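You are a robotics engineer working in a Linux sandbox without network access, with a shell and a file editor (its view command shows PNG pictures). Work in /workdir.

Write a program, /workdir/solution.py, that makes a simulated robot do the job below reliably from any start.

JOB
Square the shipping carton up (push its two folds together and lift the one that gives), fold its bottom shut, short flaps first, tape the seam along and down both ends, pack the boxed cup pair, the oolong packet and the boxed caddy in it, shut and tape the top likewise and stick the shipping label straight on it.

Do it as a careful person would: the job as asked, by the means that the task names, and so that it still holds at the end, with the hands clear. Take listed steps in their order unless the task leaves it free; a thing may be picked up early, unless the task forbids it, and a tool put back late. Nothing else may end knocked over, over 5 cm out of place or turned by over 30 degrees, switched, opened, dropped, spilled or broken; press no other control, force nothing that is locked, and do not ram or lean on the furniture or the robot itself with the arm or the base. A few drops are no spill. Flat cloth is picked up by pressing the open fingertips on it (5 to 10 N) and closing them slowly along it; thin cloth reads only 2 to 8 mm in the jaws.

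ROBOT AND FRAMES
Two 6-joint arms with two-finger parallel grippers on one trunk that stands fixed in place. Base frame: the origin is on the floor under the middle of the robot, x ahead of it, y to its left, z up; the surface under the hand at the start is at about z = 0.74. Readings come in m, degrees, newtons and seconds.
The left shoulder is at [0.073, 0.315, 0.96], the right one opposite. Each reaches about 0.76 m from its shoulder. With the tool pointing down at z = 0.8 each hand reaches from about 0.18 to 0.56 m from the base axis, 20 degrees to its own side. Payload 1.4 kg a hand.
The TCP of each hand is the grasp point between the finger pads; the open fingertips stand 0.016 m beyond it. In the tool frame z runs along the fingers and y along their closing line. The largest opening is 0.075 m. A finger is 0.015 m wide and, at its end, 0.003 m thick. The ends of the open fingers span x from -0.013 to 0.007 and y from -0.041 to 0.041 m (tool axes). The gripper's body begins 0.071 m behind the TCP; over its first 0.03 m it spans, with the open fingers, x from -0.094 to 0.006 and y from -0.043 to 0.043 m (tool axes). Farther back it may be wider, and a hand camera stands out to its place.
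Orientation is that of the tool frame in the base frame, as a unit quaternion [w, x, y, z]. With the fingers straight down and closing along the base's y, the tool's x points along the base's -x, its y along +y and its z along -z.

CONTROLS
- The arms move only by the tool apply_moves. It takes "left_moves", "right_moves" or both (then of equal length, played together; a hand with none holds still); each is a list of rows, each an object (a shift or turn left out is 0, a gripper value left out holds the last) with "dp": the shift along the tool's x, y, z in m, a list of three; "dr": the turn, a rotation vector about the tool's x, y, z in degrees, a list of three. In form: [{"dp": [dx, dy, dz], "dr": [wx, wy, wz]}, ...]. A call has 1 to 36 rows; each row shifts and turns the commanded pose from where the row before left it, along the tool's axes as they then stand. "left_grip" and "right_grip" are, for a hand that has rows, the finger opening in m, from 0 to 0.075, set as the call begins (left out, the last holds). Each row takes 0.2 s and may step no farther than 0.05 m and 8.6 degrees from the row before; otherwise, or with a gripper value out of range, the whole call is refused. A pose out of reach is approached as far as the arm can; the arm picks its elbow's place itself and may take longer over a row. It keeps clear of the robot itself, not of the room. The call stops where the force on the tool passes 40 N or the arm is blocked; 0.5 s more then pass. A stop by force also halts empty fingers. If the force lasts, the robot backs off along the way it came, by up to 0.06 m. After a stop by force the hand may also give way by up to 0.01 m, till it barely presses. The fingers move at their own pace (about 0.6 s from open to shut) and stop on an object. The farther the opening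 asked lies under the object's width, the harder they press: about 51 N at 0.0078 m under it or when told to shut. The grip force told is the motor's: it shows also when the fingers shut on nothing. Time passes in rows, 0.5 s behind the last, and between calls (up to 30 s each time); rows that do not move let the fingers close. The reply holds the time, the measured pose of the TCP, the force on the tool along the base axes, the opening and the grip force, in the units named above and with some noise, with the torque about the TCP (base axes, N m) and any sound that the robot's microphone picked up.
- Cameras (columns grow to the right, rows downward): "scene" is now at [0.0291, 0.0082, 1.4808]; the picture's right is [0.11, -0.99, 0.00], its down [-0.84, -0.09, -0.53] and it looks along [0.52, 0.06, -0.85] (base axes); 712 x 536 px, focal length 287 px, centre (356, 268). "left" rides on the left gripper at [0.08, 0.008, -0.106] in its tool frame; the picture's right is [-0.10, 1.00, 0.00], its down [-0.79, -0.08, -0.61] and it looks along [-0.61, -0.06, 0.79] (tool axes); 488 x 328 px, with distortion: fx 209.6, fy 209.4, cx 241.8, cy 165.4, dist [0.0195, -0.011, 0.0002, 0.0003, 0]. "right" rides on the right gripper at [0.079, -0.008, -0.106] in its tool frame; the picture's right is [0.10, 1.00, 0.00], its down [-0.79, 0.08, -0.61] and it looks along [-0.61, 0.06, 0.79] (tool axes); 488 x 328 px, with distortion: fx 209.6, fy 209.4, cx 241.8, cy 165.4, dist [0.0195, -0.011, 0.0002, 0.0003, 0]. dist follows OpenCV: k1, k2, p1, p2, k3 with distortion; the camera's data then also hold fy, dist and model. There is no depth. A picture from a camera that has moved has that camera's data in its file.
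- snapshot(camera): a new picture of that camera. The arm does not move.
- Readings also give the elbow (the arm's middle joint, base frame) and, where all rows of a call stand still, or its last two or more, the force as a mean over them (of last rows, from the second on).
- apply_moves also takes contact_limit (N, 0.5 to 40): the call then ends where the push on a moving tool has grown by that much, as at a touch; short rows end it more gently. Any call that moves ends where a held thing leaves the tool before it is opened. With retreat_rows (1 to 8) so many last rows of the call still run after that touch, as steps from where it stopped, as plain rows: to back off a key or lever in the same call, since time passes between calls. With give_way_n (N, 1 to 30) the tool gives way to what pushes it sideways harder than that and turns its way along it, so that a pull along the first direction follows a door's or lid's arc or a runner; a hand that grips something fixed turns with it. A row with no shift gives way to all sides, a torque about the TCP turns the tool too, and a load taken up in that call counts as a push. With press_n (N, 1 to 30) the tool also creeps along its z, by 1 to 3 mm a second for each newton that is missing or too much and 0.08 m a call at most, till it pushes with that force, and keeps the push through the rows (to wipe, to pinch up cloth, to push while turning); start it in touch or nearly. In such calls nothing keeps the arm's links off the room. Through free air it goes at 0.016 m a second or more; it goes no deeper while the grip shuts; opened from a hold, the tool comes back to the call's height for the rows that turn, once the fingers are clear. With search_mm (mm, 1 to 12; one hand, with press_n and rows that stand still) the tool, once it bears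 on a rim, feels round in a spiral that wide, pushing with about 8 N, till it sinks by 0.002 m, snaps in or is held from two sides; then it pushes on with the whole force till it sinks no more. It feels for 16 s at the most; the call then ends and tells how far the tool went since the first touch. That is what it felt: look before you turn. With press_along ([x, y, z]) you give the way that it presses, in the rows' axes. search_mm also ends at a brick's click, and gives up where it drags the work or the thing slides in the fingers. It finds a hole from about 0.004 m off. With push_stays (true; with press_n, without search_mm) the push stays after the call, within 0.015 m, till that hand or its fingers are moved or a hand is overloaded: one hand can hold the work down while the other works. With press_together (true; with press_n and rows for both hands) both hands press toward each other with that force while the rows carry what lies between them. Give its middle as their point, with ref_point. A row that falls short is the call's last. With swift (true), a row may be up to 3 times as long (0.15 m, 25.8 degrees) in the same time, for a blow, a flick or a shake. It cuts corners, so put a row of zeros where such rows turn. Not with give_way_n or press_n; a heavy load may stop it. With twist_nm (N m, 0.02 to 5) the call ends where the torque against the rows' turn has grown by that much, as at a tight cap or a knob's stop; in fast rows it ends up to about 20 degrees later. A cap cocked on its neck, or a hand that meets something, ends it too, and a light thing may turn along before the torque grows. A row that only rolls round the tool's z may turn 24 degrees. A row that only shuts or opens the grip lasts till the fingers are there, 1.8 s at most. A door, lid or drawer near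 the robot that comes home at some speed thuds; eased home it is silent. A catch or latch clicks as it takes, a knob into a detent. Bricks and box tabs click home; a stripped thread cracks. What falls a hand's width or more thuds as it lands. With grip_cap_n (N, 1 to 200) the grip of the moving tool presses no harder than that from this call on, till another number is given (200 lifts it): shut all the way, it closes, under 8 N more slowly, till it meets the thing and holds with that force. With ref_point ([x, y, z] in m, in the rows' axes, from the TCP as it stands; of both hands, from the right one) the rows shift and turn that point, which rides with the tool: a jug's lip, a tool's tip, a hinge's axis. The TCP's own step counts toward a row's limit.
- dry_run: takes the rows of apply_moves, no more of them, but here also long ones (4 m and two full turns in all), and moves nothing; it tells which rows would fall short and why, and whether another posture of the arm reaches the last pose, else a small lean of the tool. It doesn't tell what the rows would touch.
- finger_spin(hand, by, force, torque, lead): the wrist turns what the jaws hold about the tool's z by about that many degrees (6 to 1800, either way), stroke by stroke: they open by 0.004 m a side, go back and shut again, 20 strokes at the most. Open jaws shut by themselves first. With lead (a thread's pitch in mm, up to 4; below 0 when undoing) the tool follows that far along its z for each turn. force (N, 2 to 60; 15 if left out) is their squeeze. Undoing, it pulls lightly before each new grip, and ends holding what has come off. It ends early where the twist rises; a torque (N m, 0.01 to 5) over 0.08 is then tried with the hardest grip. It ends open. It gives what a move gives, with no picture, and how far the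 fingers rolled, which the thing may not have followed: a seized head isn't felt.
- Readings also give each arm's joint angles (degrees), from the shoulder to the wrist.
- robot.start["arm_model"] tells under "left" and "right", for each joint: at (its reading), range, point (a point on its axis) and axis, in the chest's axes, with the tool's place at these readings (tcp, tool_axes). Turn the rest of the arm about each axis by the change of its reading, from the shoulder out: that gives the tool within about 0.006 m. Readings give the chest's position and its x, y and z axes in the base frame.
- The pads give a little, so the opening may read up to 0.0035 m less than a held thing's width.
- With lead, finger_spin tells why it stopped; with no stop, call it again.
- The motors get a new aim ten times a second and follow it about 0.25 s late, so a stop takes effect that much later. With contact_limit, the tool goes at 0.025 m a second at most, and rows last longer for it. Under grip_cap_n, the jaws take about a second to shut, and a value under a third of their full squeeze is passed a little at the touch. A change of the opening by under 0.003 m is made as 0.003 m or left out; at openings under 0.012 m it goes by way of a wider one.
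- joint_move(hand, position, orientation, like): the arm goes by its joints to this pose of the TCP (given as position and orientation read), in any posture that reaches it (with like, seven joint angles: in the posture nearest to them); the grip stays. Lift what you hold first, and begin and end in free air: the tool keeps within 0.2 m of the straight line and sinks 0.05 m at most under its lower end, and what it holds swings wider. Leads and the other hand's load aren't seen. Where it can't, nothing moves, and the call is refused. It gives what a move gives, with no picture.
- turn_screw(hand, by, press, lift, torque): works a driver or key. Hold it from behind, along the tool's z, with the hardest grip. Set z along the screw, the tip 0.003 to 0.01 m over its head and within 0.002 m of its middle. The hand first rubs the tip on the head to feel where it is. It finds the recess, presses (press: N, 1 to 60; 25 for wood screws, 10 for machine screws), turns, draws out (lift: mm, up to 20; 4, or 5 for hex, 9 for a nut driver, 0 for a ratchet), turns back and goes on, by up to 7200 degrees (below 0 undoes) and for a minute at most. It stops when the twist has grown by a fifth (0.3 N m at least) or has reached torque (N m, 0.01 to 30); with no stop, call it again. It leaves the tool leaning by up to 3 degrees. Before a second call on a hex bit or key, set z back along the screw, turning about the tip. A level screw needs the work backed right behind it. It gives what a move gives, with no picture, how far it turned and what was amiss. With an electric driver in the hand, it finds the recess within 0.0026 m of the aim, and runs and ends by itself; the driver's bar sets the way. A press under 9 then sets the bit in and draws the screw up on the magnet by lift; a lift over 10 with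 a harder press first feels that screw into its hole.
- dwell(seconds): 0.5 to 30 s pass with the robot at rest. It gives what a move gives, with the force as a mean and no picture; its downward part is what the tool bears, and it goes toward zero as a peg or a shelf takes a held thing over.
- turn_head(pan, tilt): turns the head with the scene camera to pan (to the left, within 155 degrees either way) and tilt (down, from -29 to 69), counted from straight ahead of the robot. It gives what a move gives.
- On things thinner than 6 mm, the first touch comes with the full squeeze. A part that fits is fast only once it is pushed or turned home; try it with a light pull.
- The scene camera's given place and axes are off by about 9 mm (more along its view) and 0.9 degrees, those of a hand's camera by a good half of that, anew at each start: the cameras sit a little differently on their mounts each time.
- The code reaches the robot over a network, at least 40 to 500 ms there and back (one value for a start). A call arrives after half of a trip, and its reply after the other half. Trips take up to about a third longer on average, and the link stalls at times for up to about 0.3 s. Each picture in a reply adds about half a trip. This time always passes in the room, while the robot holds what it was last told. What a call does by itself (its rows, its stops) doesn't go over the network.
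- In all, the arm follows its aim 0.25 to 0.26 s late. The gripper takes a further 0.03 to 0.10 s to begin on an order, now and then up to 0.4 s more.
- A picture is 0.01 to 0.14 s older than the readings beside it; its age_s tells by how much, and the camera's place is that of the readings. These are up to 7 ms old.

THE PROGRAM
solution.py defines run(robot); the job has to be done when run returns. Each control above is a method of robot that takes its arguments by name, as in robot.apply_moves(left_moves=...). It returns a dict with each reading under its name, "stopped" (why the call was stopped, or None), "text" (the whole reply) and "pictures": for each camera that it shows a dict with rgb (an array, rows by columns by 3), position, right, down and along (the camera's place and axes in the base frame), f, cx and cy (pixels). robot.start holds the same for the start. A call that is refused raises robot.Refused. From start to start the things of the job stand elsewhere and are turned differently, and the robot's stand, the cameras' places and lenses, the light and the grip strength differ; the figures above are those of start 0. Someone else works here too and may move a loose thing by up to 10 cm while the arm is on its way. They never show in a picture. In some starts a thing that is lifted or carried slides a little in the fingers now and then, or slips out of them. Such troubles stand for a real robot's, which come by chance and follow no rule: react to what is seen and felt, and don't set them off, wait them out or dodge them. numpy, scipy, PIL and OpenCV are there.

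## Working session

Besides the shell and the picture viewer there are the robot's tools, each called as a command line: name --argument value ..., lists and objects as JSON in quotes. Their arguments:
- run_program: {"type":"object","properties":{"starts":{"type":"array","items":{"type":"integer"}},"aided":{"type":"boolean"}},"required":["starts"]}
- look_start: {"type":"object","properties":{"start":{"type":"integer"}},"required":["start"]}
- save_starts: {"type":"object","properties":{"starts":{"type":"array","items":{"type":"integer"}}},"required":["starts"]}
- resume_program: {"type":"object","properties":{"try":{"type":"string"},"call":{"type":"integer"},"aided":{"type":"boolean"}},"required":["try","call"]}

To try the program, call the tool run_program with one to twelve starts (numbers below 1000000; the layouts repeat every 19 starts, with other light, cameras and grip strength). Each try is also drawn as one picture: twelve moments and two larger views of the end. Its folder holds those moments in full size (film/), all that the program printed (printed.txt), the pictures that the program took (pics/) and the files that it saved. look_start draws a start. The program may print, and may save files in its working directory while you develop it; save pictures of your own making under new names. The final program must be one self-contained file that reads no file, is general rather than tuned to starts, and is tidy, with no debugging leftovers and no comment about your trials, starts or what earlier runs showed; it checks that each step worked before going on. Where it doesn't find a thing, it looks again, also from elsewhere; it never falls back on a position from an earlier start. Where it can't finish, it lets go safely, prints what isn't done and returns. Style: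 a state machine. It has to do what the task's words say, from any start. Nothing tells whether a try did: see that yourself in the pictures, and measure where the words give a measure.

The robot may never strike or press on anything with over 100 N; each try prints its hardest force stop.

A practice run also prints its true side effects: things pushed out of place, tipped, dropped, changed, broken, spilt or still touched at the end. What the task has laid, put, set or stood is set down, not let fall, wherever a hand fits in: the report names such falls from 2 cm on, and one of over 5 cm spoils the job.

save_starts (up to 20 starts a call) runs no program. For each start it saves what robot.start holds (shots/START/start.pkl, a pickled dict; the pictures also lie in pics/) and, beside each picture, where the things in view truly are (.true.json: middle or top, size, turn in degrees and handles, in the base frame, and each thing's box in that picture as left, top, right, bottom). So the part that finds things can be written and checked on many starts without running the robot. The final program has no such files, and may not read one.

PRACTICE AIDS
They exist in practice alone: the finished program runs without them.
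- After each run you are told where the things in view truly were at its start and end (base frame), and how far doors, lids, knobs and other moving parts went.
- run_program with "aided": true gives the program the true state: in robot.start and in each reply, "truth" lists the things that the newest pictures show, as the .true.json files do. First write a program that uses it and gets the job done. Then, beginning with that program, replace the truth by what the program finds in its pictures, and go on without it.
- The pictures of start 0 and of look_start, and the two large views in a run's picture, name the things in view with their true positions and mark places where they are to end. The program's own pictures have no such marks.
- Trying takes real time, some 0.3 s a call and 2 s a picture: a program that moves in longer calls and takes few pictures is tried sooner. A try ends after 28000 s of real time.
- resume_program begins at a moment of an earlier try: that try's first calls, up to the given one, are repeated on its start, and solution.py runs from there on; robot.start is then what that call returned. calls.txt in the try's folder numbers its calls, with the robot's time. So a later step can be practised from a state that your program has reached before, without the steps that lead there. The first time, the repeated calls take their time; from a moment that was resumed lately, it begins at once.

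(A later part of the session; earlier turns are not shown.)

```bash
cd /workdir && cat src/p8_worker.py
```

```text
# ---------------------------------------------------------------- looking and handling

FOOTPRINT = vec(*itertools.product((-.075, .075), (-.1, .1), (0,), (0,)))
GUN_DOTS, UPWARD = Gun(frame(0, 0, 0)).dots(), vec(0, 0, 1)
CREEP = .008                                   # fingertips go so far before flat card follows them


class Worker:
    """Keeps track of the things of the job, and moves them about."""

    def __init__(self, robot):
        self.arms = Arms(robot)
        self.eyes = Eyes(robot, self.arms)
        self.bench = self.plan = self.gun_rest = None
        self.held = {}                         # by hand: a thing, and the tool's pose in its frame
        self.taken = {}                        # by hand: that pose before anything slid
        self.lost = set()                      # things that have to be searched for
        self.missed = np.zeros(3)              # where a thing was last looked for in vain
        self.troubles = 0                      # the setbacks of the present step, which make it less choosy

    @property
    def carton(self):
        return self.bench.things['carton']

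    @property
    def turns(self):
        return self.carton.turns

    @property
    def site(self):
        return frame(*self.carton.pose[0][:2], self.carton.yaw)

    def deck(self, site=None, turns=None):
        return raised(site or self.site, MIDDLE[turns or self.turns] + HINGE)

    def expect(self, pose, shape=None):
        self.bench.things['carton'] = self.carton.at(pose, shape)

    def carton_room(self, site):
        """The carton as an obstacle, were it slid to a site."""
        return Room(self.carton.at(on(site, on(inverse(self.site), self.carton.pose))).boxes())

    def travel(self, goals, grip=None):
        self.arms.travel(goals, self.bench.room(), grip)

    def park(self, *hands):
        self.arms.park(self.bench.room(), hands or HANDS)

    # ---- looking

    def views(self, *hands):
        return [self.eyes.look(name) for name in ('scene', *hands)]

    def watch(self, target, elevation=30, azimuth=120):
        """Views of a place from the head and from both sides."""
        poses = {}
        for h in HANDS:
            poses[h] = self.plan.viewpoint(h, target, self.carton.yaw + azimuth * SIDE[h], elevation, **poses)
        self.travel(poses)
        return self.views(*HANDS)

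    def others(self, name):
        return self.bench.others(name) + [self.in_hand(h) for h in self.held if self.held[h][0].name != name]

    def see(self, name, views, doubt=1):
        """Measure a thing where it is expected.  False if the views show that it is not there."""
        thing, fits = self.bench.things[name], []
        for reach in (.018 * doubt, .007):
            fits.append(fit(thing, views, doubt * thing.on_table(10, 5), self.others(name), reach))
            if fits[0].match > .85:
                break
        found = max(fits, key=lambda each: each.match)
        if found.seen < 20:
            return True
        if len(views) > 1 and found.match < (.8 if name in GOODS else .65) and (other := self.overturned(name, views)):
            self.bench.things[name] = other
            raise Mishap(f'the {name} lies on another side')
        if found.match >= .45:
            self.bench.things[name] = found
        return found.match >= .45

    def overturned(self, name, views):
        """A thing as the views show it if it has fallen over, or None.  An open tube shears toward flat as it falls."""
        thing, others = self.bench.things[name], self.others(name)
        if name in GOODS:
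            return best_of([each for each in thing.variants() if each.posture != thing.posture], views, others, .88)
        if name != 'carton' or thing.flat or self.packed:
            return None
        shape = np.r_[78 if thing.limp else 90, thing.shape[1:]]
        found = find_near([thing.at(carton_pose(self.site, turns), shape) for turns in range(3 if thing.limp else 4)
                           if turns != thing.turns], views, others, .75)
        if found and found.limp and found.turns != 1 and found.shape[0] > 90:
            site = frame(*found.pose[0][:2], found.yaw)
            return found.at(carton_pose(site, 2 - found.turns), np.r_[180 - found.shape[0], np.zeros(8)])
        return found

    def find(self, name):
        """Search for a thing, from the head and then from either hand."""
        thing = self.bench.things[name]
        for camera in ('scene', *HANDS):
            if camera in HANDS:
                self.travel({camera: self.plan.viewpoint(camera, thing.pose[0], 150 * SIDE[camera], 55, .35)})
            view = self.eyes.look(camera)
            found = None if name == 'carton' else self.bench.search(name, view)
            if found := found or find_near(thing.variants(), [view], self.others(name)):
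                self.bench.things[name] = found
                self.lost.discard(name)
            if camera in HANDS:
                self.park(camera)
            if found:
                return
        raise Setback(f'the {name} is nowhere to be seen')

    def look_round(self):
        """With the arms drawn back, see where all loose things are."""
        self.park()
        views = self.views()
        for name in ('carton', 'tape gun', *GOODS):
            if self.bench.things[name] and (name in self.lost or not self.see(name, views)):
                self.find(name)

    def approach(self, name, poses_of, grip):
        """Bring hands near a thing, and make sure that it is still there, unless a search has just confirmed that."""
        self.travel(poses_of(), grip)
        thing = self.bench.things[name]
        if not self.see(name, self.views(*grip)) or np.linalg.norm(self.bench.things[name].pose[0] - thing.pose[0]) > .018:
            confirmed = name != 'carton' and np.linalg.norm(self.missed - thing.pose[0]) < .008
            self.bench.things[name], self.missed = thing, thing.pose[0]
            if not confirmed:
                self.lost.add(name)
                raise Mishap(f'the {name} is not where it was')
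        self.arms.go(poses_of())
        self.arms.settle(*grip)

    # ---- things in one hand

    def in_hand(self, hand):
        thing, grip = self.held[hand]
        return thing.at(on(self.arms[hand].pose, inverse(grip)))

    def hold(self, hand, thing, grip):
        self.held[hand], self.arms[hand].load = (thing, grip), placed(inverse(grip), thing.dots())

    def let_go(self, hand, pose):
        thing, _ = self.held.pop(hand)
        self.bench.things[thing.name] = thing.at(pose)
        self.arms[hand].load, self.arms[hand].weight, self.arms[hand].point = None, 0., TIP

    def lose(self, hand):
        """The thing is no longer in the hand; it will be looked for below."""
        now, height = self.in_hand(hand), self.held[hand][0].pose[0][2]
        self.lost.add(now.name)
        self.let_go(hand, frame(*now.pose[0][:2], now.yaw, height))

    def check_hold(self, hand, *cameras):
        """Make sure that a hand still holds its thing, and measure how."""
        (thing, grip), arm = self.held[hand], self.arms[hand]
        if arm.width < (2 * thing.half[1] - .012 if thing.name in GOODS else .008):
            self.lose(hand)
            self.arms.move(hand, grip=arm.width + .02, rows=2)
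            raise Mishap(f'the {thing.name} is not in the hand')
        views = self.views(hand, *cameras)
        carried = Thing(thing.name, thing.tint, arm.pose, thing.at(inverse(grip)).solids())
        found = fit_held(carried, views, () if thing.name in GOODS else self.others(thing.name))
        if found.seen >= 20 and found.match >= .45:
            self.hold(hand, thing, on(grip, on(inverse(found.pose), arm.pose)))

    def take(self, hand, name, grip):
        arms, things, soft = self.arms, self.bench.things, name in GOODS
        self.approach(name, lambda: {hand: raised(on(things[name].pose, grip), .055)}, {hand: .075 if soft else .05})
        thing, pose = things[name], on(things[name].pose, grip)
        if not arms.move(hand, pose, step=.01):
            raise Setback(f'the hand was stopped over the {name}')
        arms.settle(hand)
        arms.move(hand, grip=0, rows=5, grip_cap_n=15 if soft else 200)
        self.taken[hand] = on(inverse(thing.pose), arms[hand].pose)
        self.hold(hand, thing, self.taken[hand])
        things[name], arms[hand].weight = None, 1 if soft else 4.5
        arms.move(hand, raised(pose, .03))
        self.check_hold(hand)

    def setting(self, hand, place):
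        """The tool's pose that sets its thing down, and how far the thing hangs lower, which the table will undo."""
        pose = on(place, (self.held[hand][1][0], self.taken[hand][1]))
        return pose, max(0, placed(place, self.held[hand][0].dots())[:, 2].min() - placed(pose, self.arms[hand].load)[:, 2].min())

    def put(self, hand, place, outcome=None):
        """Set the held thing down at a place, from which it may be meant to sink to some outcome."""
        arms, thing = self.arms, self.held[hand][0]
        pose, droop = self.setting(hand, place)
        self.travel({hand: raised(pose, droop + .03)})
        self.check_hold(hand)
        pose, droop = self.setting(hand, place)
        arms.move(hand, raised(pose, droop + .02))
        arms.settle(hand)
        arms.move(hand, pose, step=.005)
        self.let_go(hand, place)
        arms.move(hand, grip=min(.075, arms[hand].width + (.014 if thing.name in GOODS else .03)), rows=3)
        arms.move(hand, shifted(pose, .06 * place[1][:, 2]))
        if outcome:
            self.bench.things[thing.name] = outcome
        if not self.see(thing.name, self.views(hand)):
            self.lost.add(thing.name)

    def carry(self, hand, name, grip, place, outcome=None):
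        """Move a thing to a place, after sliding the carton off if it stands in the arm's way."""
        arm, start = self.arms[hand], self.bench.things[name].pose
        space = np.vstack([balls for F in (start, place) for lift in (0, .06)
                           for balls in arm.ball_groups(arm.ik(raised(on(F, grip), lift))[0], .075 if name in GOODS else .05)])
        if self.carton_room(self.site).gap(space) < .002:
            site, ease = self.plan.site(self.sliding(lambda F: [self.carton_room(F).gap(space) / .02]), self.site,
                                        [self.carton.yaw], self.bench.room('carton'))
            if ease < 0:
                raise (Cramped if name in GOODS else Setback)(f'the carton stands too near to the {name}')
            self.slide(site)
        self.take(hand, name, grip)
        self.put(hand, place, outcome)

    def move_gun(self, place):
        grip, ease = self.plan.plain_grip('right', 'tape gun', place)
        if ease < -1:
            raise Setback('there is no room to take the tape gun')
        self.carry('right', 'tape gun', grip, place)

    def stage_gun(self, needs, yaws, urgent):
        """Lay the gun where it can be taken for taping and leaves room for some needs, unless that had better wait."""
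        things, best = self.bench.things, (-9, None)
        gun = things['tape gun']
        for rest, ease in self.plan.gun_rests():
            things['tape gun'] = gun.at(rest)
            ease = min(ease + .3, self.plan.site(self.sliding(needs), self.site, yaws)[1]) + .15 * (rest is gun.pose)
            things['tape gun'] = gun
            if ease > best[0] + .05:
                best = ease, rest
            if ease >= .6:
                break
        if not urgent and best[0] < .6 and self.plan.site(self.sliding(needs), self.site, yaws)[1] > best[0] + .2:
            return
        if best[1] is None:
            raise Setback('there is no room to take the tape gun')
        if best[1] is not gun.pose:
            self.move_gun(best[1])
        self.gun_rest = best[1]

    def gun_moved(self):
        gun = self.bench.things['tape gun']
        return self.gun_rest is None or abs(placed(gun.pose, GUN_DOTS) - placed(self.gun_rest, GUN_DOTS)).max() > .03

    def drag(self, name, keep_free):
        """With the shut fingertips on its top, draw a good to where it is easier to grip.  False if there is no way to."""
        arms, good = self.arms, self.bench.things[name]
        R, shift = self.plan.dragging(name, keep_free)
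        if shift is None:
            return False
        self.approach(name, lambda: {'left': on_top(self.bench.things[name], R, .025)}, {'left': 0})
        start, way = on_top(self.bench.things[name], R, -.002), unit(shift)
        arms.move('left', start, step=.007)
        arms.move('left', rows=3, push=-5 * UPWARD)
        arms.move('left', rows=2, push=4 * way - 5 * UPWARD)
        arms.move('left', shifted(start, shift + .006 * way), step=.006)
        arms.move('left', raised(arms['left'].aim, .04), push=np.zeros(3))
        self.bench.things[name] = good.at(shifted(good.pose, shift))
        self.look_round()
        return True

    def move_aside(self, name, keep_free):
        """Bring a good to a free place, and lay it flat if it has toppled."""
        for drags in range(4):
            grip, ease = self.plan.plain_grip('left', name)
            if ease >= .35 or drags == 3 or not self.drag(name, keep_free):
                break
        if ease < 0:
            raise Cramped(f'there is no room to take the {name}')
        good = self.bench.things[name]
        if good.toppled:
            flat, tipped = good.tipping()
            place = self.plan.parking(flat, on(tipped, grip), keep_free)
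            self.carry('left', name, grip, on(place, tipped), flat.at(place))
            return
        place = self.plan.parking(good, grip, keep_free)
        if np.linalg.norm(place[0] - good.pose[0]) > .012 or abs(wrap(heading(place[1][:, 0]) - good.yaw, 180)) > 15:
            self.carry('left', name, grip, place)

    def clear(self, needs):
        """Move the goods out of the space that a plan takes."""
        _, space = self.plan.judge(needs, self.plan.work_room())
        for name in sorted(self.plan.in_the_way(space), key=lambda name: -min(.6, self.plan.plain_grip('left', name)[1])):
            try:
                self.move_aside(name, space)
            except Cramped:
                self.plan.movable.remove(name)
                raise

    # ---- the carton in both hands

    def holds(self, site, out=0., lift=0.):
        """Where the fingertips take the carton to slide it."""
        if self.carton.flat:
            return {h: pressing(self.arms[h], raised(site, TABLE + .004), lift) for h in HANDS}
        if self.carton.limp and self.turns % 2 == 0:
            return {h: clamping(self.arms[h], raised(site, TABLE + .055), out, lift, 35) for h in HANDS}
        standing_open = self.carton.shape[1 if self.turns == 1 else 5] < 45
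        return {h: clamping(self.arms[h], self.deck(site), out, lift, 35 if standing_open else 22) for h in HANDS}

    def close_in(self, poses_of):
        """Bring both hands' fingertips to the end walls; on an open tube they are staggered so that their push squares it."""
        stagger = .007 * self.carton.limp * self.carton.pose[1][:, 0]
        for out in (.008, 0):
            self.arms.go({h: shifted(pose, -SIDE[h] * stagger / 2) for h, pose in poses_of(out).items()}, step=.006)
            if out and self.carton.limp:
                self.arms.settle(*HANDS)

    def sliding(self, needs):
        """Some needs, with those of sliding the carton to where they are met."""
        here, dots = self.site, placed(on(inverse(self.site), self.carton.pose), self.carton.dots())

        def with_slide(site):
            yield self.plan.footing(placed(site, FOOTPRINT))
            yield from needs(site)
            for F in blend(here, site, 2)[::-1]:
                yield placed(F, dots)
                yield self.holds(F)
            yield self.holds(site, .02, .02)
            for turn in (-3, 3):
                yield from needs(on(site, frame(0, 0, turn)))
        return with_slide

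    def slide(self, site):
        arms, flat = self.arms, self.carton.flat

        def pushes(F, force):
            return {h: -force * UPWARD if flat else F[1] @ (0, -SIDE[h] * force, 0) for h in HANDS}

        self.approach('carton', lambda: self.holds(self.site, .02, .02), dict.fromkeys(HANDS, 0))
        here, stance = self.site, on(inverse(self.site), self.carton.pose)
        self.close_in(lambda out: self.holds(here, out))
        arms.stay(push=pushes(here, 5))
        way = blend(here, site, steps(here, site, .06, 15))
        for F in way:
            arms.go(self.holds(F), push=pushes(F, 5), hold=int(F is way[-1]))
        ends, lag = self.holds(site), {}
        for h, start in self.holds(here).items():
            lag[h], moved = np.clip((ends[h][0] - arms[h].pose[0]) * (1, 1, 0), -.015, .015), ends[h][0] - start[0]
            ends[h] = shifted(ends[h], flat * CREEP * moved / max(np.linalg.norm(moved), .02))
        arms.go({h: shifted(ends[h], lag[h]) for h in HANDS}, rows=3)
        arms.go(ends, rows=2, push=pushes(site, 0))
        arms.go({h: raised(ends[h], .02) for h in HANDS} if flat else self.holds(site, .02, .02), self.holds(site, .03, .05))
        self.expect(on(site, stance))

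    def prepare(self, needs, yaws, with_gun=False):
        """Bring the carton to a place where some needs are met, with one of some headings, and clear that place."""
        least = -.2 * (1 + self.troubles)
        for enough in (.8, .4, .2, .1, -9):
            self.look_round()
            if enough == .8 and (with_gun or self.gun_moved()):
                self.stage_gun(needs, yaws, with_gun)
            ease = self.plan.judge(needs(self.site), self.plan.work_room())[0]
            if min(abs(self.carton.yaw - yaw) for yaw in yaws) > 9 or self.plan.footing(placed(self.site, FOOTPRINT)) < -1:
                ease = -9
            if ease >= enough:
                break
            site, best = self.plan.site(self.sliding(needs), self.site, yaws)
            if best < max(ease + .2, least):
                break
            self.clear(itertools.chain(self.sliding(needs)(site), [self.holds(self.site, .02, .02)]))
            self.slide(site)
        if ease < least:
            self.plan.movable = set(GOODS)
            raise Setback('there is no room for this work')
        self.clear(needs(self.site))

    def spindle(self, site, height, spin, out=0.):
        return {h: spinning(h, raised(site, height), spin, out) for h in HANDS}

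    def span(self):
        """The distance between the two hands' fingertips."""
        return np.linalg.norm(np.subtract(*[arm.pose[0] + arm.pose[1] @ TIP for arm in self.arms.arm.values()]))

    def gripping(self, site, turns=None, way=1):
        """The needs of taking the carton up to roll it."""
        return [self.spindle(site, MIDDLE[turns or self.turns], SPIN[way < 0], out) for out in (0, .025)]

    def rolling(self, way):
        """For stages of a quarter turn: the hands' spin, a height that keeps the carton just off the table, and its corners."""
        corners = np.vstack(self.carton.parts())
        for share in np.linspace(0, 1, 7):
            points = np.vstack([corners @ Ry(90 * (self.turns + way * np.clip(share + d, 0, 1)) - 90).T for d in (-.12, 0, .12)])
            yield np.interp(share, (0, 1), SPIN[::way]), TABLE + .014 - points[:, 2].min(), np.pad(points, ((0, 0), (0, 1)))

    def roll(self, then, yaws, way=1):
        """Give the carton a quarter turn about its length, and set it down where it suits the needs that come next."""
        self.prepare(lambda site: self.gripping(site, way=way), (0, 10, -10, 20, -20))
        arms, here, stages = self.arms, self.site, list(self.rolling(way))
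        (first, last), low, high = SPIN[::way], MIDDLE[self.turns], MIDDLE[self.turns + way]
        force = 5 if self.carton.limp else 7

        def needs(F):
            yield self.plan.footing(placed(F, FOOTPRINT))
            yield from (self.spindle(F, height, spin) for spin, height, _ in stages[::3])
            yield from (self.spindle(F, high, last, out) for out in (0, .025))
            yield np.vstack([placed(raised(F, height), points) for _, height, points in stages[::2]])
            yield placed(raised(blend(here, F, 2)[0], stages[0][1]), stages[0][2])

        def pushes(F, force):
            return {h: F[1] @ (0, -SIDE[h] * force, 0) for h in HANDS}

        site, ease = self.plan.site(lambda F: itertools.chain(needs(F), then(F)), here, yaws)
        if ease < .5:
            site, _ = self.plan.site(needs, here, (0, 10, -10))
        self.clear(needs(site))
        self.approach('carton', lambda: self.spindle(self.site, low, first, .022), dict.fromkeys(HANDS, 0))
        self.close_in(lambda out: self.spindle(self.site, low, first, out))
        arms.stay(push=pushes(self.site, force))
        width, poses = self.span(), [self.spindle(site, height, spin) for spin, height, _ in stages]
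        for leg in ([self.spindle(self.site, stages[0][1], first), poses[0]], poses[1:3], poses[3:5], poses[5:]):
            arms.go(*leg, push=pushes(site, force))
            if self.span() < width - .014:
                break
        else:
            arms.go(self.spindle(site, high, last), step=.006)
        arms.stay(push=pushes(site, 0))
        arms.go({h: shifted(arms[h].aim, site[1] @ v) for h, v in mirrored(0, .03, 0).items()})
        self.expect(carton_pose(site, self.turns + way))
        if not self.see('carton', self.watch(self.carton.pose[0]), 1.5):
            self.lost.add('carton')
```

```bash
cd /workdir && cat src/p4_things.py
```

```text
# ---------------------------------------------------------------- things and how they are found

# hue, its tolerance, and the saturations at which a pixel begins to count and counts fully
TINTS = {'card': (55, 30, .06, .24), 'tape': (58, 14, .4, .52), 'gun': (42, 26, .36, .54), 'red': (24, 18, .3, .5),
         'blue': (-110, 35, .12, .32), 'green': (160, 55, .06, .22), 'yellow': (78, 12, .2, .48)}
BLEED = .001                                   # a colour ends so far inside a thing's outline


def ramp(x, low, high):
    return np.clip((x - low) / (high - low), 0, 1)


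def tinted(view, tint):
    """How much each pixel of a view has a colour, from 0 to 1."""
    if tint not in view.tints:
        r, g, b = colour = (view.rgb / view.white).transpose(2, 0, 1)
        value, warmth = colour.max(0), (r + g) / 2 - b
        saturation = np.hypot(r - g, warmth) / (value + .05)
        if tint in TINTS:
            hue, tolerance, low, high = TINTS[tint]
            off = abs(wrap(np.degrees(np.arctan2(warmth, r - g)) - hue))
            image = ramp(off, tolerance + 4, tolerance - 4) * ramp(saturation, low, high)
        else:
            image = (ramp(value, .72, .45) * ramp(saturation, .4, .3) if tint == 'dark' else
                     ramp(value, .5, .85) * ramp(saturation, .2, .1))
        view.tints[tint] = image.astype(np.float32)
    return view.tints[tint]


OCTANTS = np.array(list(itertools.product((False, True), repeat=3)))


def cuboid(low, high):
    return np.where(OCTANTS, high, low)


def drum(x, y, radius, low, high):
    return vec(*[(x + radius * cos(a), y + radius * sin(a), z) for a in range(0, 360, 20) for z in (low, high)])


class Thing:
    """Convex solids of one colour, with a pose and perhaps some angles that give their shape."""

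    def __init__(self, name, tint, pose, parts=(), shape=()):
        self.name, self.tint, self.pose, self.fixed_parts, self.shape = name, tint, pose, parts, vec(*shape)

    def parts(self):
        return self.fixed_parts

    def solids(self):
        return [self.pose[0] + part @ self.pose[1].T for part in self.parts()]

    def boxes(self):
        return [box(self.pose, part.min(0), part.max(0)) for part in self.parts()]

    def dots(self):
        """Points spread over it, as balls of no size in its own frame."""
        grids = [middle + vec(*itertools.product(*[np.linspace(-h, h, 1 + math.ceil(h / .02)) if h > .003 else (0,)
                                                   for h in half])) @ axes.T for middle, axes, half in self.at(BASE).boxes()]
        return np.pad(np.vstack(grids), ((0, 0), (0, 1)))

    def at(self, pose, shape=None):
        other = copy.copy(self)
        other.pose, other.shape = pose, self.shape if shape is None else vec(*shape)
        return other

    def varied(self, x):
        return self.at(nudged(self.pose, x), self.shape + x[6:])

    @property
    def yaw(self):
        return wrap(heading(self.pose[1][:, 1]) - 90)

    def play(self):
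        """How far each angle of its shape may be off."""
        return ()

    def variants(self):
        """The shapes that it may have if a step has gone wrong."""
        return [self]

    def on_table(self, shift, turn):
        """The spread (mm and degrees) of a thing that can only slide and turn on the table."""
        up = np.round(abs(self.pose[1][2]))
        return np.r_[shift * (1 - up), turn * up, self.play()]


def outline(view, solids, blocked):
    """Points on the visible outline: weights of the solids' corners, and outward directions in the picture."""
    points = np.vstack(solids)
    pixels, near = view.pixels(points).astype(np.float32), view.depth(points) < .03
    mixes, normals, first, unit_rows = [], [], 0, np.eye(len(points))
    for solid in solids:
        hull = first + cv2.convexHull(pixels[first:first + len(solid)], returnPoints=False)[:, 0]
        first += len(solid)
        for i, j in zip(hull, np.roll(hull, -1)):
            along = pixels[j] - pixels[i]
            length = np.linalg.norm(along)
            if length > 2 and not near[i] and not near[j]:
                n = int(min(30, 1 + length / 4))
                t = (np.arange(n)[:, None] + .5) / n
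                mixes.append((1 - t) * unit_rows[i] + t * unit_rows[j])
                normals += [(along[1] / length, -along[0] / length)] * n
    if not mixes:
        return np.zeros((0, len(points))), np.zeros((0, 2))
    mixes, normals = np.vstack(mixes), np.array(normals)
    at = view.pixels(mixes @ points)
    keep = ((at > 4) & (at < vec(*blocked.shape[::-1]) - 5)).all(1)
    keep &= view.sample((view.cover(solids) | blocked).astype(np.float32), at + 3 * normals) < .1
    keep &= view.sample(blocked.astype(np.float32), at - 3 * normals) < .1
    return mixes[keep], normals[keep]


def edges(view, tint, at, normals, reach, blocked):
    """How far along each normal the colour ends (pixels), and whether it does."""
    n = int(np.clip(reach.max(), 2, 40))
    offsets = np.arange(-n - 4, n + 5)
    lines = at[:, None] + offsets[:, None] * normals[:, None]
    level, gone = view.sample(tinted(view, tint), lines), view.sample(blocked.astype(np.float32), lines)
    fall = ndimage.correlate1d(level, vec(.2, .4, .4, 0, -.4, -.4, -.2))
    fall[ndimage.maximum_filter1d(gone, 7) > .1] = 0
    worth = (fall * (1 - .4 * (offsets / np.maximum(reach, 2)[:, None]) ** 2))[:, 4:-4]
    rows, k = np.arange(len(at)), worth.argmax(1) + 4
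    a, b, c = fall[rows, k - 1], fall[rows, k], fall[rows, k + 1]
    return offsets[k] + np.clip((a - c) / np.minimum(2 * (a - 2 * b + c), -1e-6), -.7, .7), worth.max(1) > .3


def fit(thing, views, spread, others=(), reach=.02):
    """Move a thing, within a spread, so that its outline meets the edges of its colour in the views.

    The result tells in .seen how many points of its outline are in view, and in .match what share of them fit.
    """
    free = np.flatnonzero(spread)
    basis, x = np.diag(spread)[free], np.zeros(len(free))
    hidden = [view.hidden | view.cover([s for other in others for s in other.solids()]) for view in views]
    for limit in np.geomspace(reach, .004, 7):
        now = thing.varied(x @ basis)
        solids = now.solids()
        points = np.vstack(solids)
        slopes = np.array([np.vstack(thing.varied((x + d) @ basis).solids()) - points for d in .01 * np.eye(len(x))])
        J, r, seen, met = [np.zeros((0, len(x)))], [np.zeros(0)], 0, 0
        for view, blocked in zip(views, hidden):
            mixes, normals = outline(view, solids, blocked)
            if len(mixes) < 6:
                continue
            places = mixes @ points
            at, scale = view.pixels(places), view.focal[0] / view.depth(places)
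            off, found = edges(view, thing.tint, at - BLEED * scale[:, None] * normals, normals, limit * scale, blocked)
            noise = (.5 + .001 * scale) * math.sqrt(1 + len(at) / 25)
            J.append((((view.pixels(places + mixes @ slopes) - at) * normals).sum(2).T / .01 / noise[:, None])[found])
            r.append(np.c_[off / noise, np.maximum(1, .4 * limit * scale) / noise][found].ravel())
            seen, met = seen + len(at), met + (found & (abs(off) < 1 + .002 * scale)).sum()
        J, (r, bound), step = np.vstack(J), np.concatenate(r).reshape(-1, 2).T, np.zeros(len(x))
        for _ in range(4):
            weighted = J.T / (1 + ((r - J @ step) / bound) ** 2)
            step = np.linalg.solve(weighted @ J + np.eye(len(x)), weighted @ r - x)
        x += step
    now = thing.varied(x @ basis)
    now.seen, now.match = seen, met / max(seen, 1)
    return now


def fit_held(thing, views, others):
    """Fit a thing, given in the frame of the tool that holds it, which may have slid in the fingers."""
    best = None
    for x, z in ((0, 0), (0, 18), (-16, 0), (16, 0), (0, 32)):
        found = fit(thing.varied(vec(x, 0, z, 0, 0, 0)), views, vec(5, 2, 5, 2, 5, 2), others, .012)
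        if found.match > .9 and found.seen >= 20:
            return found
        best = best or found
    return best


def overlap(thing, view, others=()):
    """What share of a thing's visible pixels have its colour, and what share of it is visible."""
    whole = view.cover(thing.solids())
    visible = whole & ~view.hidden & ~view.cover([s for other in others for s in other.solids()])
    return tinted(view, thing.tint)[visible].sum() / max(visible.sum(), 1), visible.sum() / max(whole.sum(), 1)


CELL, MAP_CORNER, MAP_SIZE = .005, vec(-.2, -1), (240, 400)
GRID = np.dstack(np.indices(MAP_SIZE)) * CELL + MAP_CORNER


def top_view(view, image, height=TABLE):
    """A picture as a map of the level plane at some height."""
    return view.sample(image.astype(np.float32), view.pixels(np.dstack([GRID, np.full(MAP_SIZE, height)])))


def patches(view, tint, height, least, others=()):
    """Patches of a colour within reach, as rectangles at a height: (middle, length, width, heading of the length)."""
    mask = (tinted(view, tint) > .5) & ~view.hidden & ~view.cover([s for other in others for s in other.solids()])
    labels, _ = ndimage.label(ndimage.binary_opening(ndimage.binary_fill_holes(ndimage.binary_closing(mask)), np.ones((3, 3))))
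    for k, window in enumerate(ndimage.find_objects(labels), 1):
        pixels = np.argwhere(labels[window] == k)[:, ::-1] + (window[1].start, window[0].start)
        points = view.at_height(pixels, height)
        if len(pixels) * (view.depth(points).mean() / view.focal[0]) ** 2 > least:
            middle, (a, b), angle = cv2.minAreaRect(points[:, :2].astype(np.float32))
            if math.hypot(*middle) < 1:
                yield vec(*middle, height), max(a, b), min(a, b), angle if a > b else angle + 90


class Carton(Thing):
    """Four walls around the z axis, whose bottom flaps are at +z.

    Its shape: the angle between the walls, then how far each flap is bent in, at the bottom and at the top,
    in the order left, right (short ones), +x, -x (long ones).
    """
    U, V, WALL, FLAP, BOARD = .1, .07, .048, .072, .0035

    def __init__(self, pose):
        super().__init__('carton', 'card', pose, shape=[2] + [0] * 8)
        self.taped = 0                         # how many of its two seams are taped

    def play(self):
        return vec(1 if self.taped else 6, *[6 * (self.taped <= end) for end in (0, 1) for _ in range(4)]) * (not self.flat)

    def varied(self, x):
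        """As it is squared up, the middle of a lying carton rises."""
        other = super().varied(x)
        other.pose = raised(other.pose, round(abs(self.pose[1][2, 0])) * self.V * (sin(other.shape[0]) - sin(self.shape[0])))
        return other

    def variants(self):
        if abs(self.pose[1][2, 2]) < .5:
            angles = () if self.taped else (2, 22, 36, 50, 68, 88)
            return [self.varied(np.r_[np.zeros(6), angle - self.shape[0], np.zeros(8)]) for angle in angles] or [self]
        end = int(self.pose[1][2, 2] < 0)
        folds = ((0, 0, 0, 0), (45, 45, 0, 0), (45, 45, 0, 45), (45, 45, 45, 0), (88, 88, 52, 52), (90, 90, 90, 90))
        return [self.folded(end, *bends) for bends in folds] if self.taped <= end else [self]

    def folded(self, end, *bends):
        """The carton with the flaps of its bottom (0) or top (1) bent so."""
        return self.at(self.pose, np.r_[self.shape[:1 + 4 * end], bends, self.shape[5 + 4 * end:]])

    def panels(self):
        """The frames of the walls and then the flaps (x outward, y along the hinge, z from it), and their half widths."""
        side = vec(sin(self.shape[0]), -cos(self.shape[0]), 0)
        walls = []
        for middle, along, half in (((0, self.U, 0), -side, self.V), ((0, -self.U, 0), side, self.V),
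                                    (self.V * side, (0, 1, 0), self.U), (-self.V * side, (0, -1, 0), self.U)):
            R = Rz(heading(along) - 90)
            walls.append(((middle + R[:, 0] * self.BOARD / 2, R), half))
        return walls + [(on(F, (vec(0, 0, end * (self.WALL - self.BOARD * (half == self.V))), Rx(90 - 90 * end) @ Ry(-bend))),
                         half - .0015) for end, bends in zip((1, -1), self.shape[1:].reshape(2, 4))
                        for (F, half), bend in zip(walls, bends)]

    def extents(self):
        t = self.BOARD / 2
        return [(F, (-t, -half, -self.WALL * (k < 4)), (t, half, self.WALL if k < 4 else self.FLAP))
                for k, (F, half) in enumerate(self.panels())]

    def parts(self):
        plates = [F[0] + cuboid(low, high) @ F[1].T for F, low, high in self.extents()]
        return [np.vstack(plates[:4])] + plates[4:]

    def boxes(self):
        return [box(on(self.pose, F), low, high) for F, low, high in self.extents()]

    def near_side(self, view):
        """The walls and flaps that stand between a camera and the inside."""
        eye = on(inverse(self.pose), view.pose)[0]
        return Thing(self.name, self.tint, self.pose, [F[0] + cuboid(low, high) @ F[1].T for F, low, high in self.extents()
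                                                       if (eye - F[0]) @ F[1][:, 0] > 0])

    @property
    def turns(self):
        """The quarter turns by which it has been rolled."""
        return round(heading(self.pose[1][2, ::2]) / 90) % 4

    @property
    def flat(self):
        return self.shape[0] < 25

    @property
    def limp(self):
        """Whether it is an open tube, which shears under the lightest push."""
        return not self.flat and self.shape[1:3].max() < 45


def find_carton(view, others):
    guesses = [Carton((middle, Rz(wrap(angle + 90, 180)) @ Ry(-90)))
               for middle, _, _, angle in patches(view, 'card', TABLE + .006, .04, others)]
    return best_of(guesses, [view], others)


def best_of(guesses, views, others, need=.55):
    """The guess that fits some views best, or None."""
    found = [fit(guess, views, guess.on_table(20, 15), others) for guess in guesses]
    scores = [thing.match * (thing.seen > 12) * min(1, overlap(thing, views[-1], others)[0] / .6) for thing in found]
    return found[np.argmax(scores)] if max(scores, default=0) > need else None


GOODS = {'boxed cup pair': ('blue', (.104, .054, .038)), 'oolong packet': ('green', (.088, .05, .034)),
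         'boxed caddy': ('yellow', (.054, .054, .04))}
POSTURES = [0, 1, 2], [0, 2, 1], [1, 2, 0]     # the edges along x, y and z of a good that lies flat, on its side, on its end


class Good(Thing):
    def __init__(self, name, foot, yaw, posture=POSTURES[0]):
        self.posture, self.half = posture, vec(*GOODS[name][1])[posture] / 2
        super().__init__(name, GOODS[name][0], frame(*foot[:2], yaw, foot[2] + self.half[2]), [cuboid(-self.half, self.half)])

    @property
    def toppled(self):
        return self.posture[2] != 2

    @property
    def grip_turns(self):
        """The headings of the hand, against its own, at which it fits between the fingers."""
        return range(0, 360, 90 if self.half[0] == self.half[1] else 180)

    def tipping(self):
        """The toppled good laid flat, and in that one's frame its own pose when it is tipped beyond its balance."""
        flat, (_, thin, high) = Good(self.name, np.zeros(3), 0), self.half
        edge = on(frame(0, 0, 90 * self.posture[0]), (vec(0, -high, -thin), Rx(-50)))
        return flat, shifted(edge, edge[1] @ (0, -thin, high))

    def variants(self):
        foot = self.pose[0] - (0, 0, self.half[2])
        return [Good(self.name, foot, self.yaw + turn, posture) for posture in POSTURES for turn in (0, 90)]


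def find_good(name, view, others, floor=TABLE):
    """Looks for a good, which is taken to lie flat unless the view shows otherwise."""
    tint, (length, width, height) = GOODS[name]
    places = [((*middle[:2], floor), angle) for middle, extent, _, angle
              in patches(view, tint, floor + height / 2, .3 * length * width, others) if extent < 2 * length + .02]
    for postures, need in ((POSTURES[:1], .8), (POSTURES[1:], .85), (POSTURES[:1], .55)):
        guesses = [Good(name, foot, angle + turn, posture) for foot, angle in places for posture in postures
                   for turn in (0, -30, 30, 90)]
        if found := best_of(guesses, [view], others, need):
            return found
    return None


class Gun(Thing):
    """The tape gun.  Its frame is at the roller, with x away from the handle and z along the roller."""
    HEIGHT = .029
    ROLL, HANDLE = drum(-.104, .0595, .053, -.0255, .0255), cuboid((-.294, .023, -.0155), (-.165, .043, .0155))

    def __init__(self, pose):
        super().__init__('tape gun', 'gun', pose, [self.ROLL, self.HANDLE])

    def boxes(self):
        roll = [box(on(self.pose, frame(-.104, .0595, a)), (-.046, -.027, -.026), (.046, .027, .026)) for a in (0, 60, 120)]
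        return roll + [super().boxes()[1], box(self.pose, (-.165, -.008, -.029), (.012, .03, .026)),
                       box(self.pose, (-.21, 0, -.029), (-.1, .08, -.024))]


def find_gun(view, others):
    guesses = []
    for roll, across, _, _ in patches(view, 'red', TABLE + 2 * Gun.HEIGHT, .002, others):
        for handle, length, _, _ in patches(view, 'red', TABLE + .04, .001, others):
            if across < .1 and .06 < length < .16 and .08 < np.linalg.norm(roll - handle) < .18:
                R = Rz(heading(roll - handle) - heading(Gun.ROLL.mean(0) - Gun.HANDLE.mean(0)))
                guesses.append(Gun((vec(*(roll - R @ Gun.ROLL.mean(0))[:2], TABLE + Gun.HEIGHT), R)))
    return best_of(guesses, [view], others)


def tape_marks(views, F, rows):
    """For each visible row across a seam, whether it shows tape: more orange than the card, or else glossy.

    F has its y along the seam and its z out of the face.
    """
    across, marks = vec(-.058, -.052, -.046, -.008, 0, .008, .046, .052, .058), np.full(len(rows), np.nan)
    points = F[0] + vec(*[[(x, y, 0) for x in across] for y in rows]) @ F[1].T
    for view in views:
        if unit(view.pose[0] - F[0]) @ F[1][:, 2] > .2:
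            pixels = view.pixels(points)
            r, g, _ = np.log(view.sample((view.rgb / view.white).astype(np.float32), pixels) + .01).transpose(2, 0, 1)
            orange, bright = (np.median(x[:, 3:6], 1) - np.maximum(np.median(x[:, :3], 1), np.median(x[:, 6:], 1))
                              for x in (r - g, r))
            seen = ((pixels > 2) & (pixels < vec(*view.hidden.shape[::-1]) - 3)).all((1, 2))
            seen &= view.sample(view.hidden.astype(np.float32), pixels).max(1) < .1
            marks[seen] = np.fmax(marks, np.maximum(orange / .06, bright / .12))[seen]
    return marks[~np.isnan(marks)] > 1


# The feeder's frame is at the middle of the label that it offers, with x away from the label's free end.
LABEL_HEIGHT = .075
FEEDER, LABEL = cuboid((-.017, -.06, -LABEL_HEIGHT), (.092, .06, 0)), cuboid((-.05, -.031, 0), (.05, .031, .0003))


def find_feeder(view, others):
    """Looks for a white label on a dark top."""
    dark = top_view(view, tinted(view, 'dark') * ~view.hidden, TABLE + LABEL_HEIGHT)
    white = top_view(view, tinted(view, 'white') * ~view.hidden, TABLE + LABEL_HEIGHT)
    best = -1, None
    for yaw in range(-60, 61, 10):
        x, y = np.tensordot(Rz(yaw)[:2, :2].T, np.mgrid[-22:23, -22:23] * CELL, 1)
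        label = (abs(x) < .045) & (abs(y) < .027)
        top = (x > -.02) & (x < .088) & (abs(y) < .056) & ((x > .055) | (abs(y) > .035))
        score = np.minimum(cv2.filter2D(dark, -1, top / top.sum()), cv2.filter2D(white, -1, label / label.sum()) + .15)
        if score.max() > best[0]:
            place = MAP_CORNER + CELL * vec(*np.unravel_index(score.argmax(), score.shape))
            best = score.max(), frame(*place, yaw, TABLE + LABEL_HEIGHT)
    return best_of([Thing('label feeder', 'dark', best[1], [FEEDER])], [view], others, .3) if best[0] > .75 else None


def label_on(feeder):
    return Thing('label', 'white', feeder.pose, [LABEL])


def find_near(variants, views, others, need=.45):
    """Looks for a thing that may have been moved along the table, and may have one of several shapes."""
    view = views[0]
    worth = (2 * tinted(view, variants[0].tint) - 1) * ~view.hidden * ~view.cover([s for other in others for s in other.solids()])
    guesses, shifts = [], np.arange(-.125, .13, .025)
    for variant in variants:
        place, R = variant.pose
        solids = [s - place for s in variant.solids()]
        moves = [(place + (x, y, 0), Rz(turn)) for x in shifts for y in shifts for turn in (-40, -20, 0, 20, 40)]
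        moves.sort(key=lambda m: -worth[view.cover([m[0] + s @ m[1].T for s in solids])].sum())
        guesses += [variant.at((p, turn @ R)) for p, turn in moves[:3]]
    return best_of(guesses, views, others, need)
```

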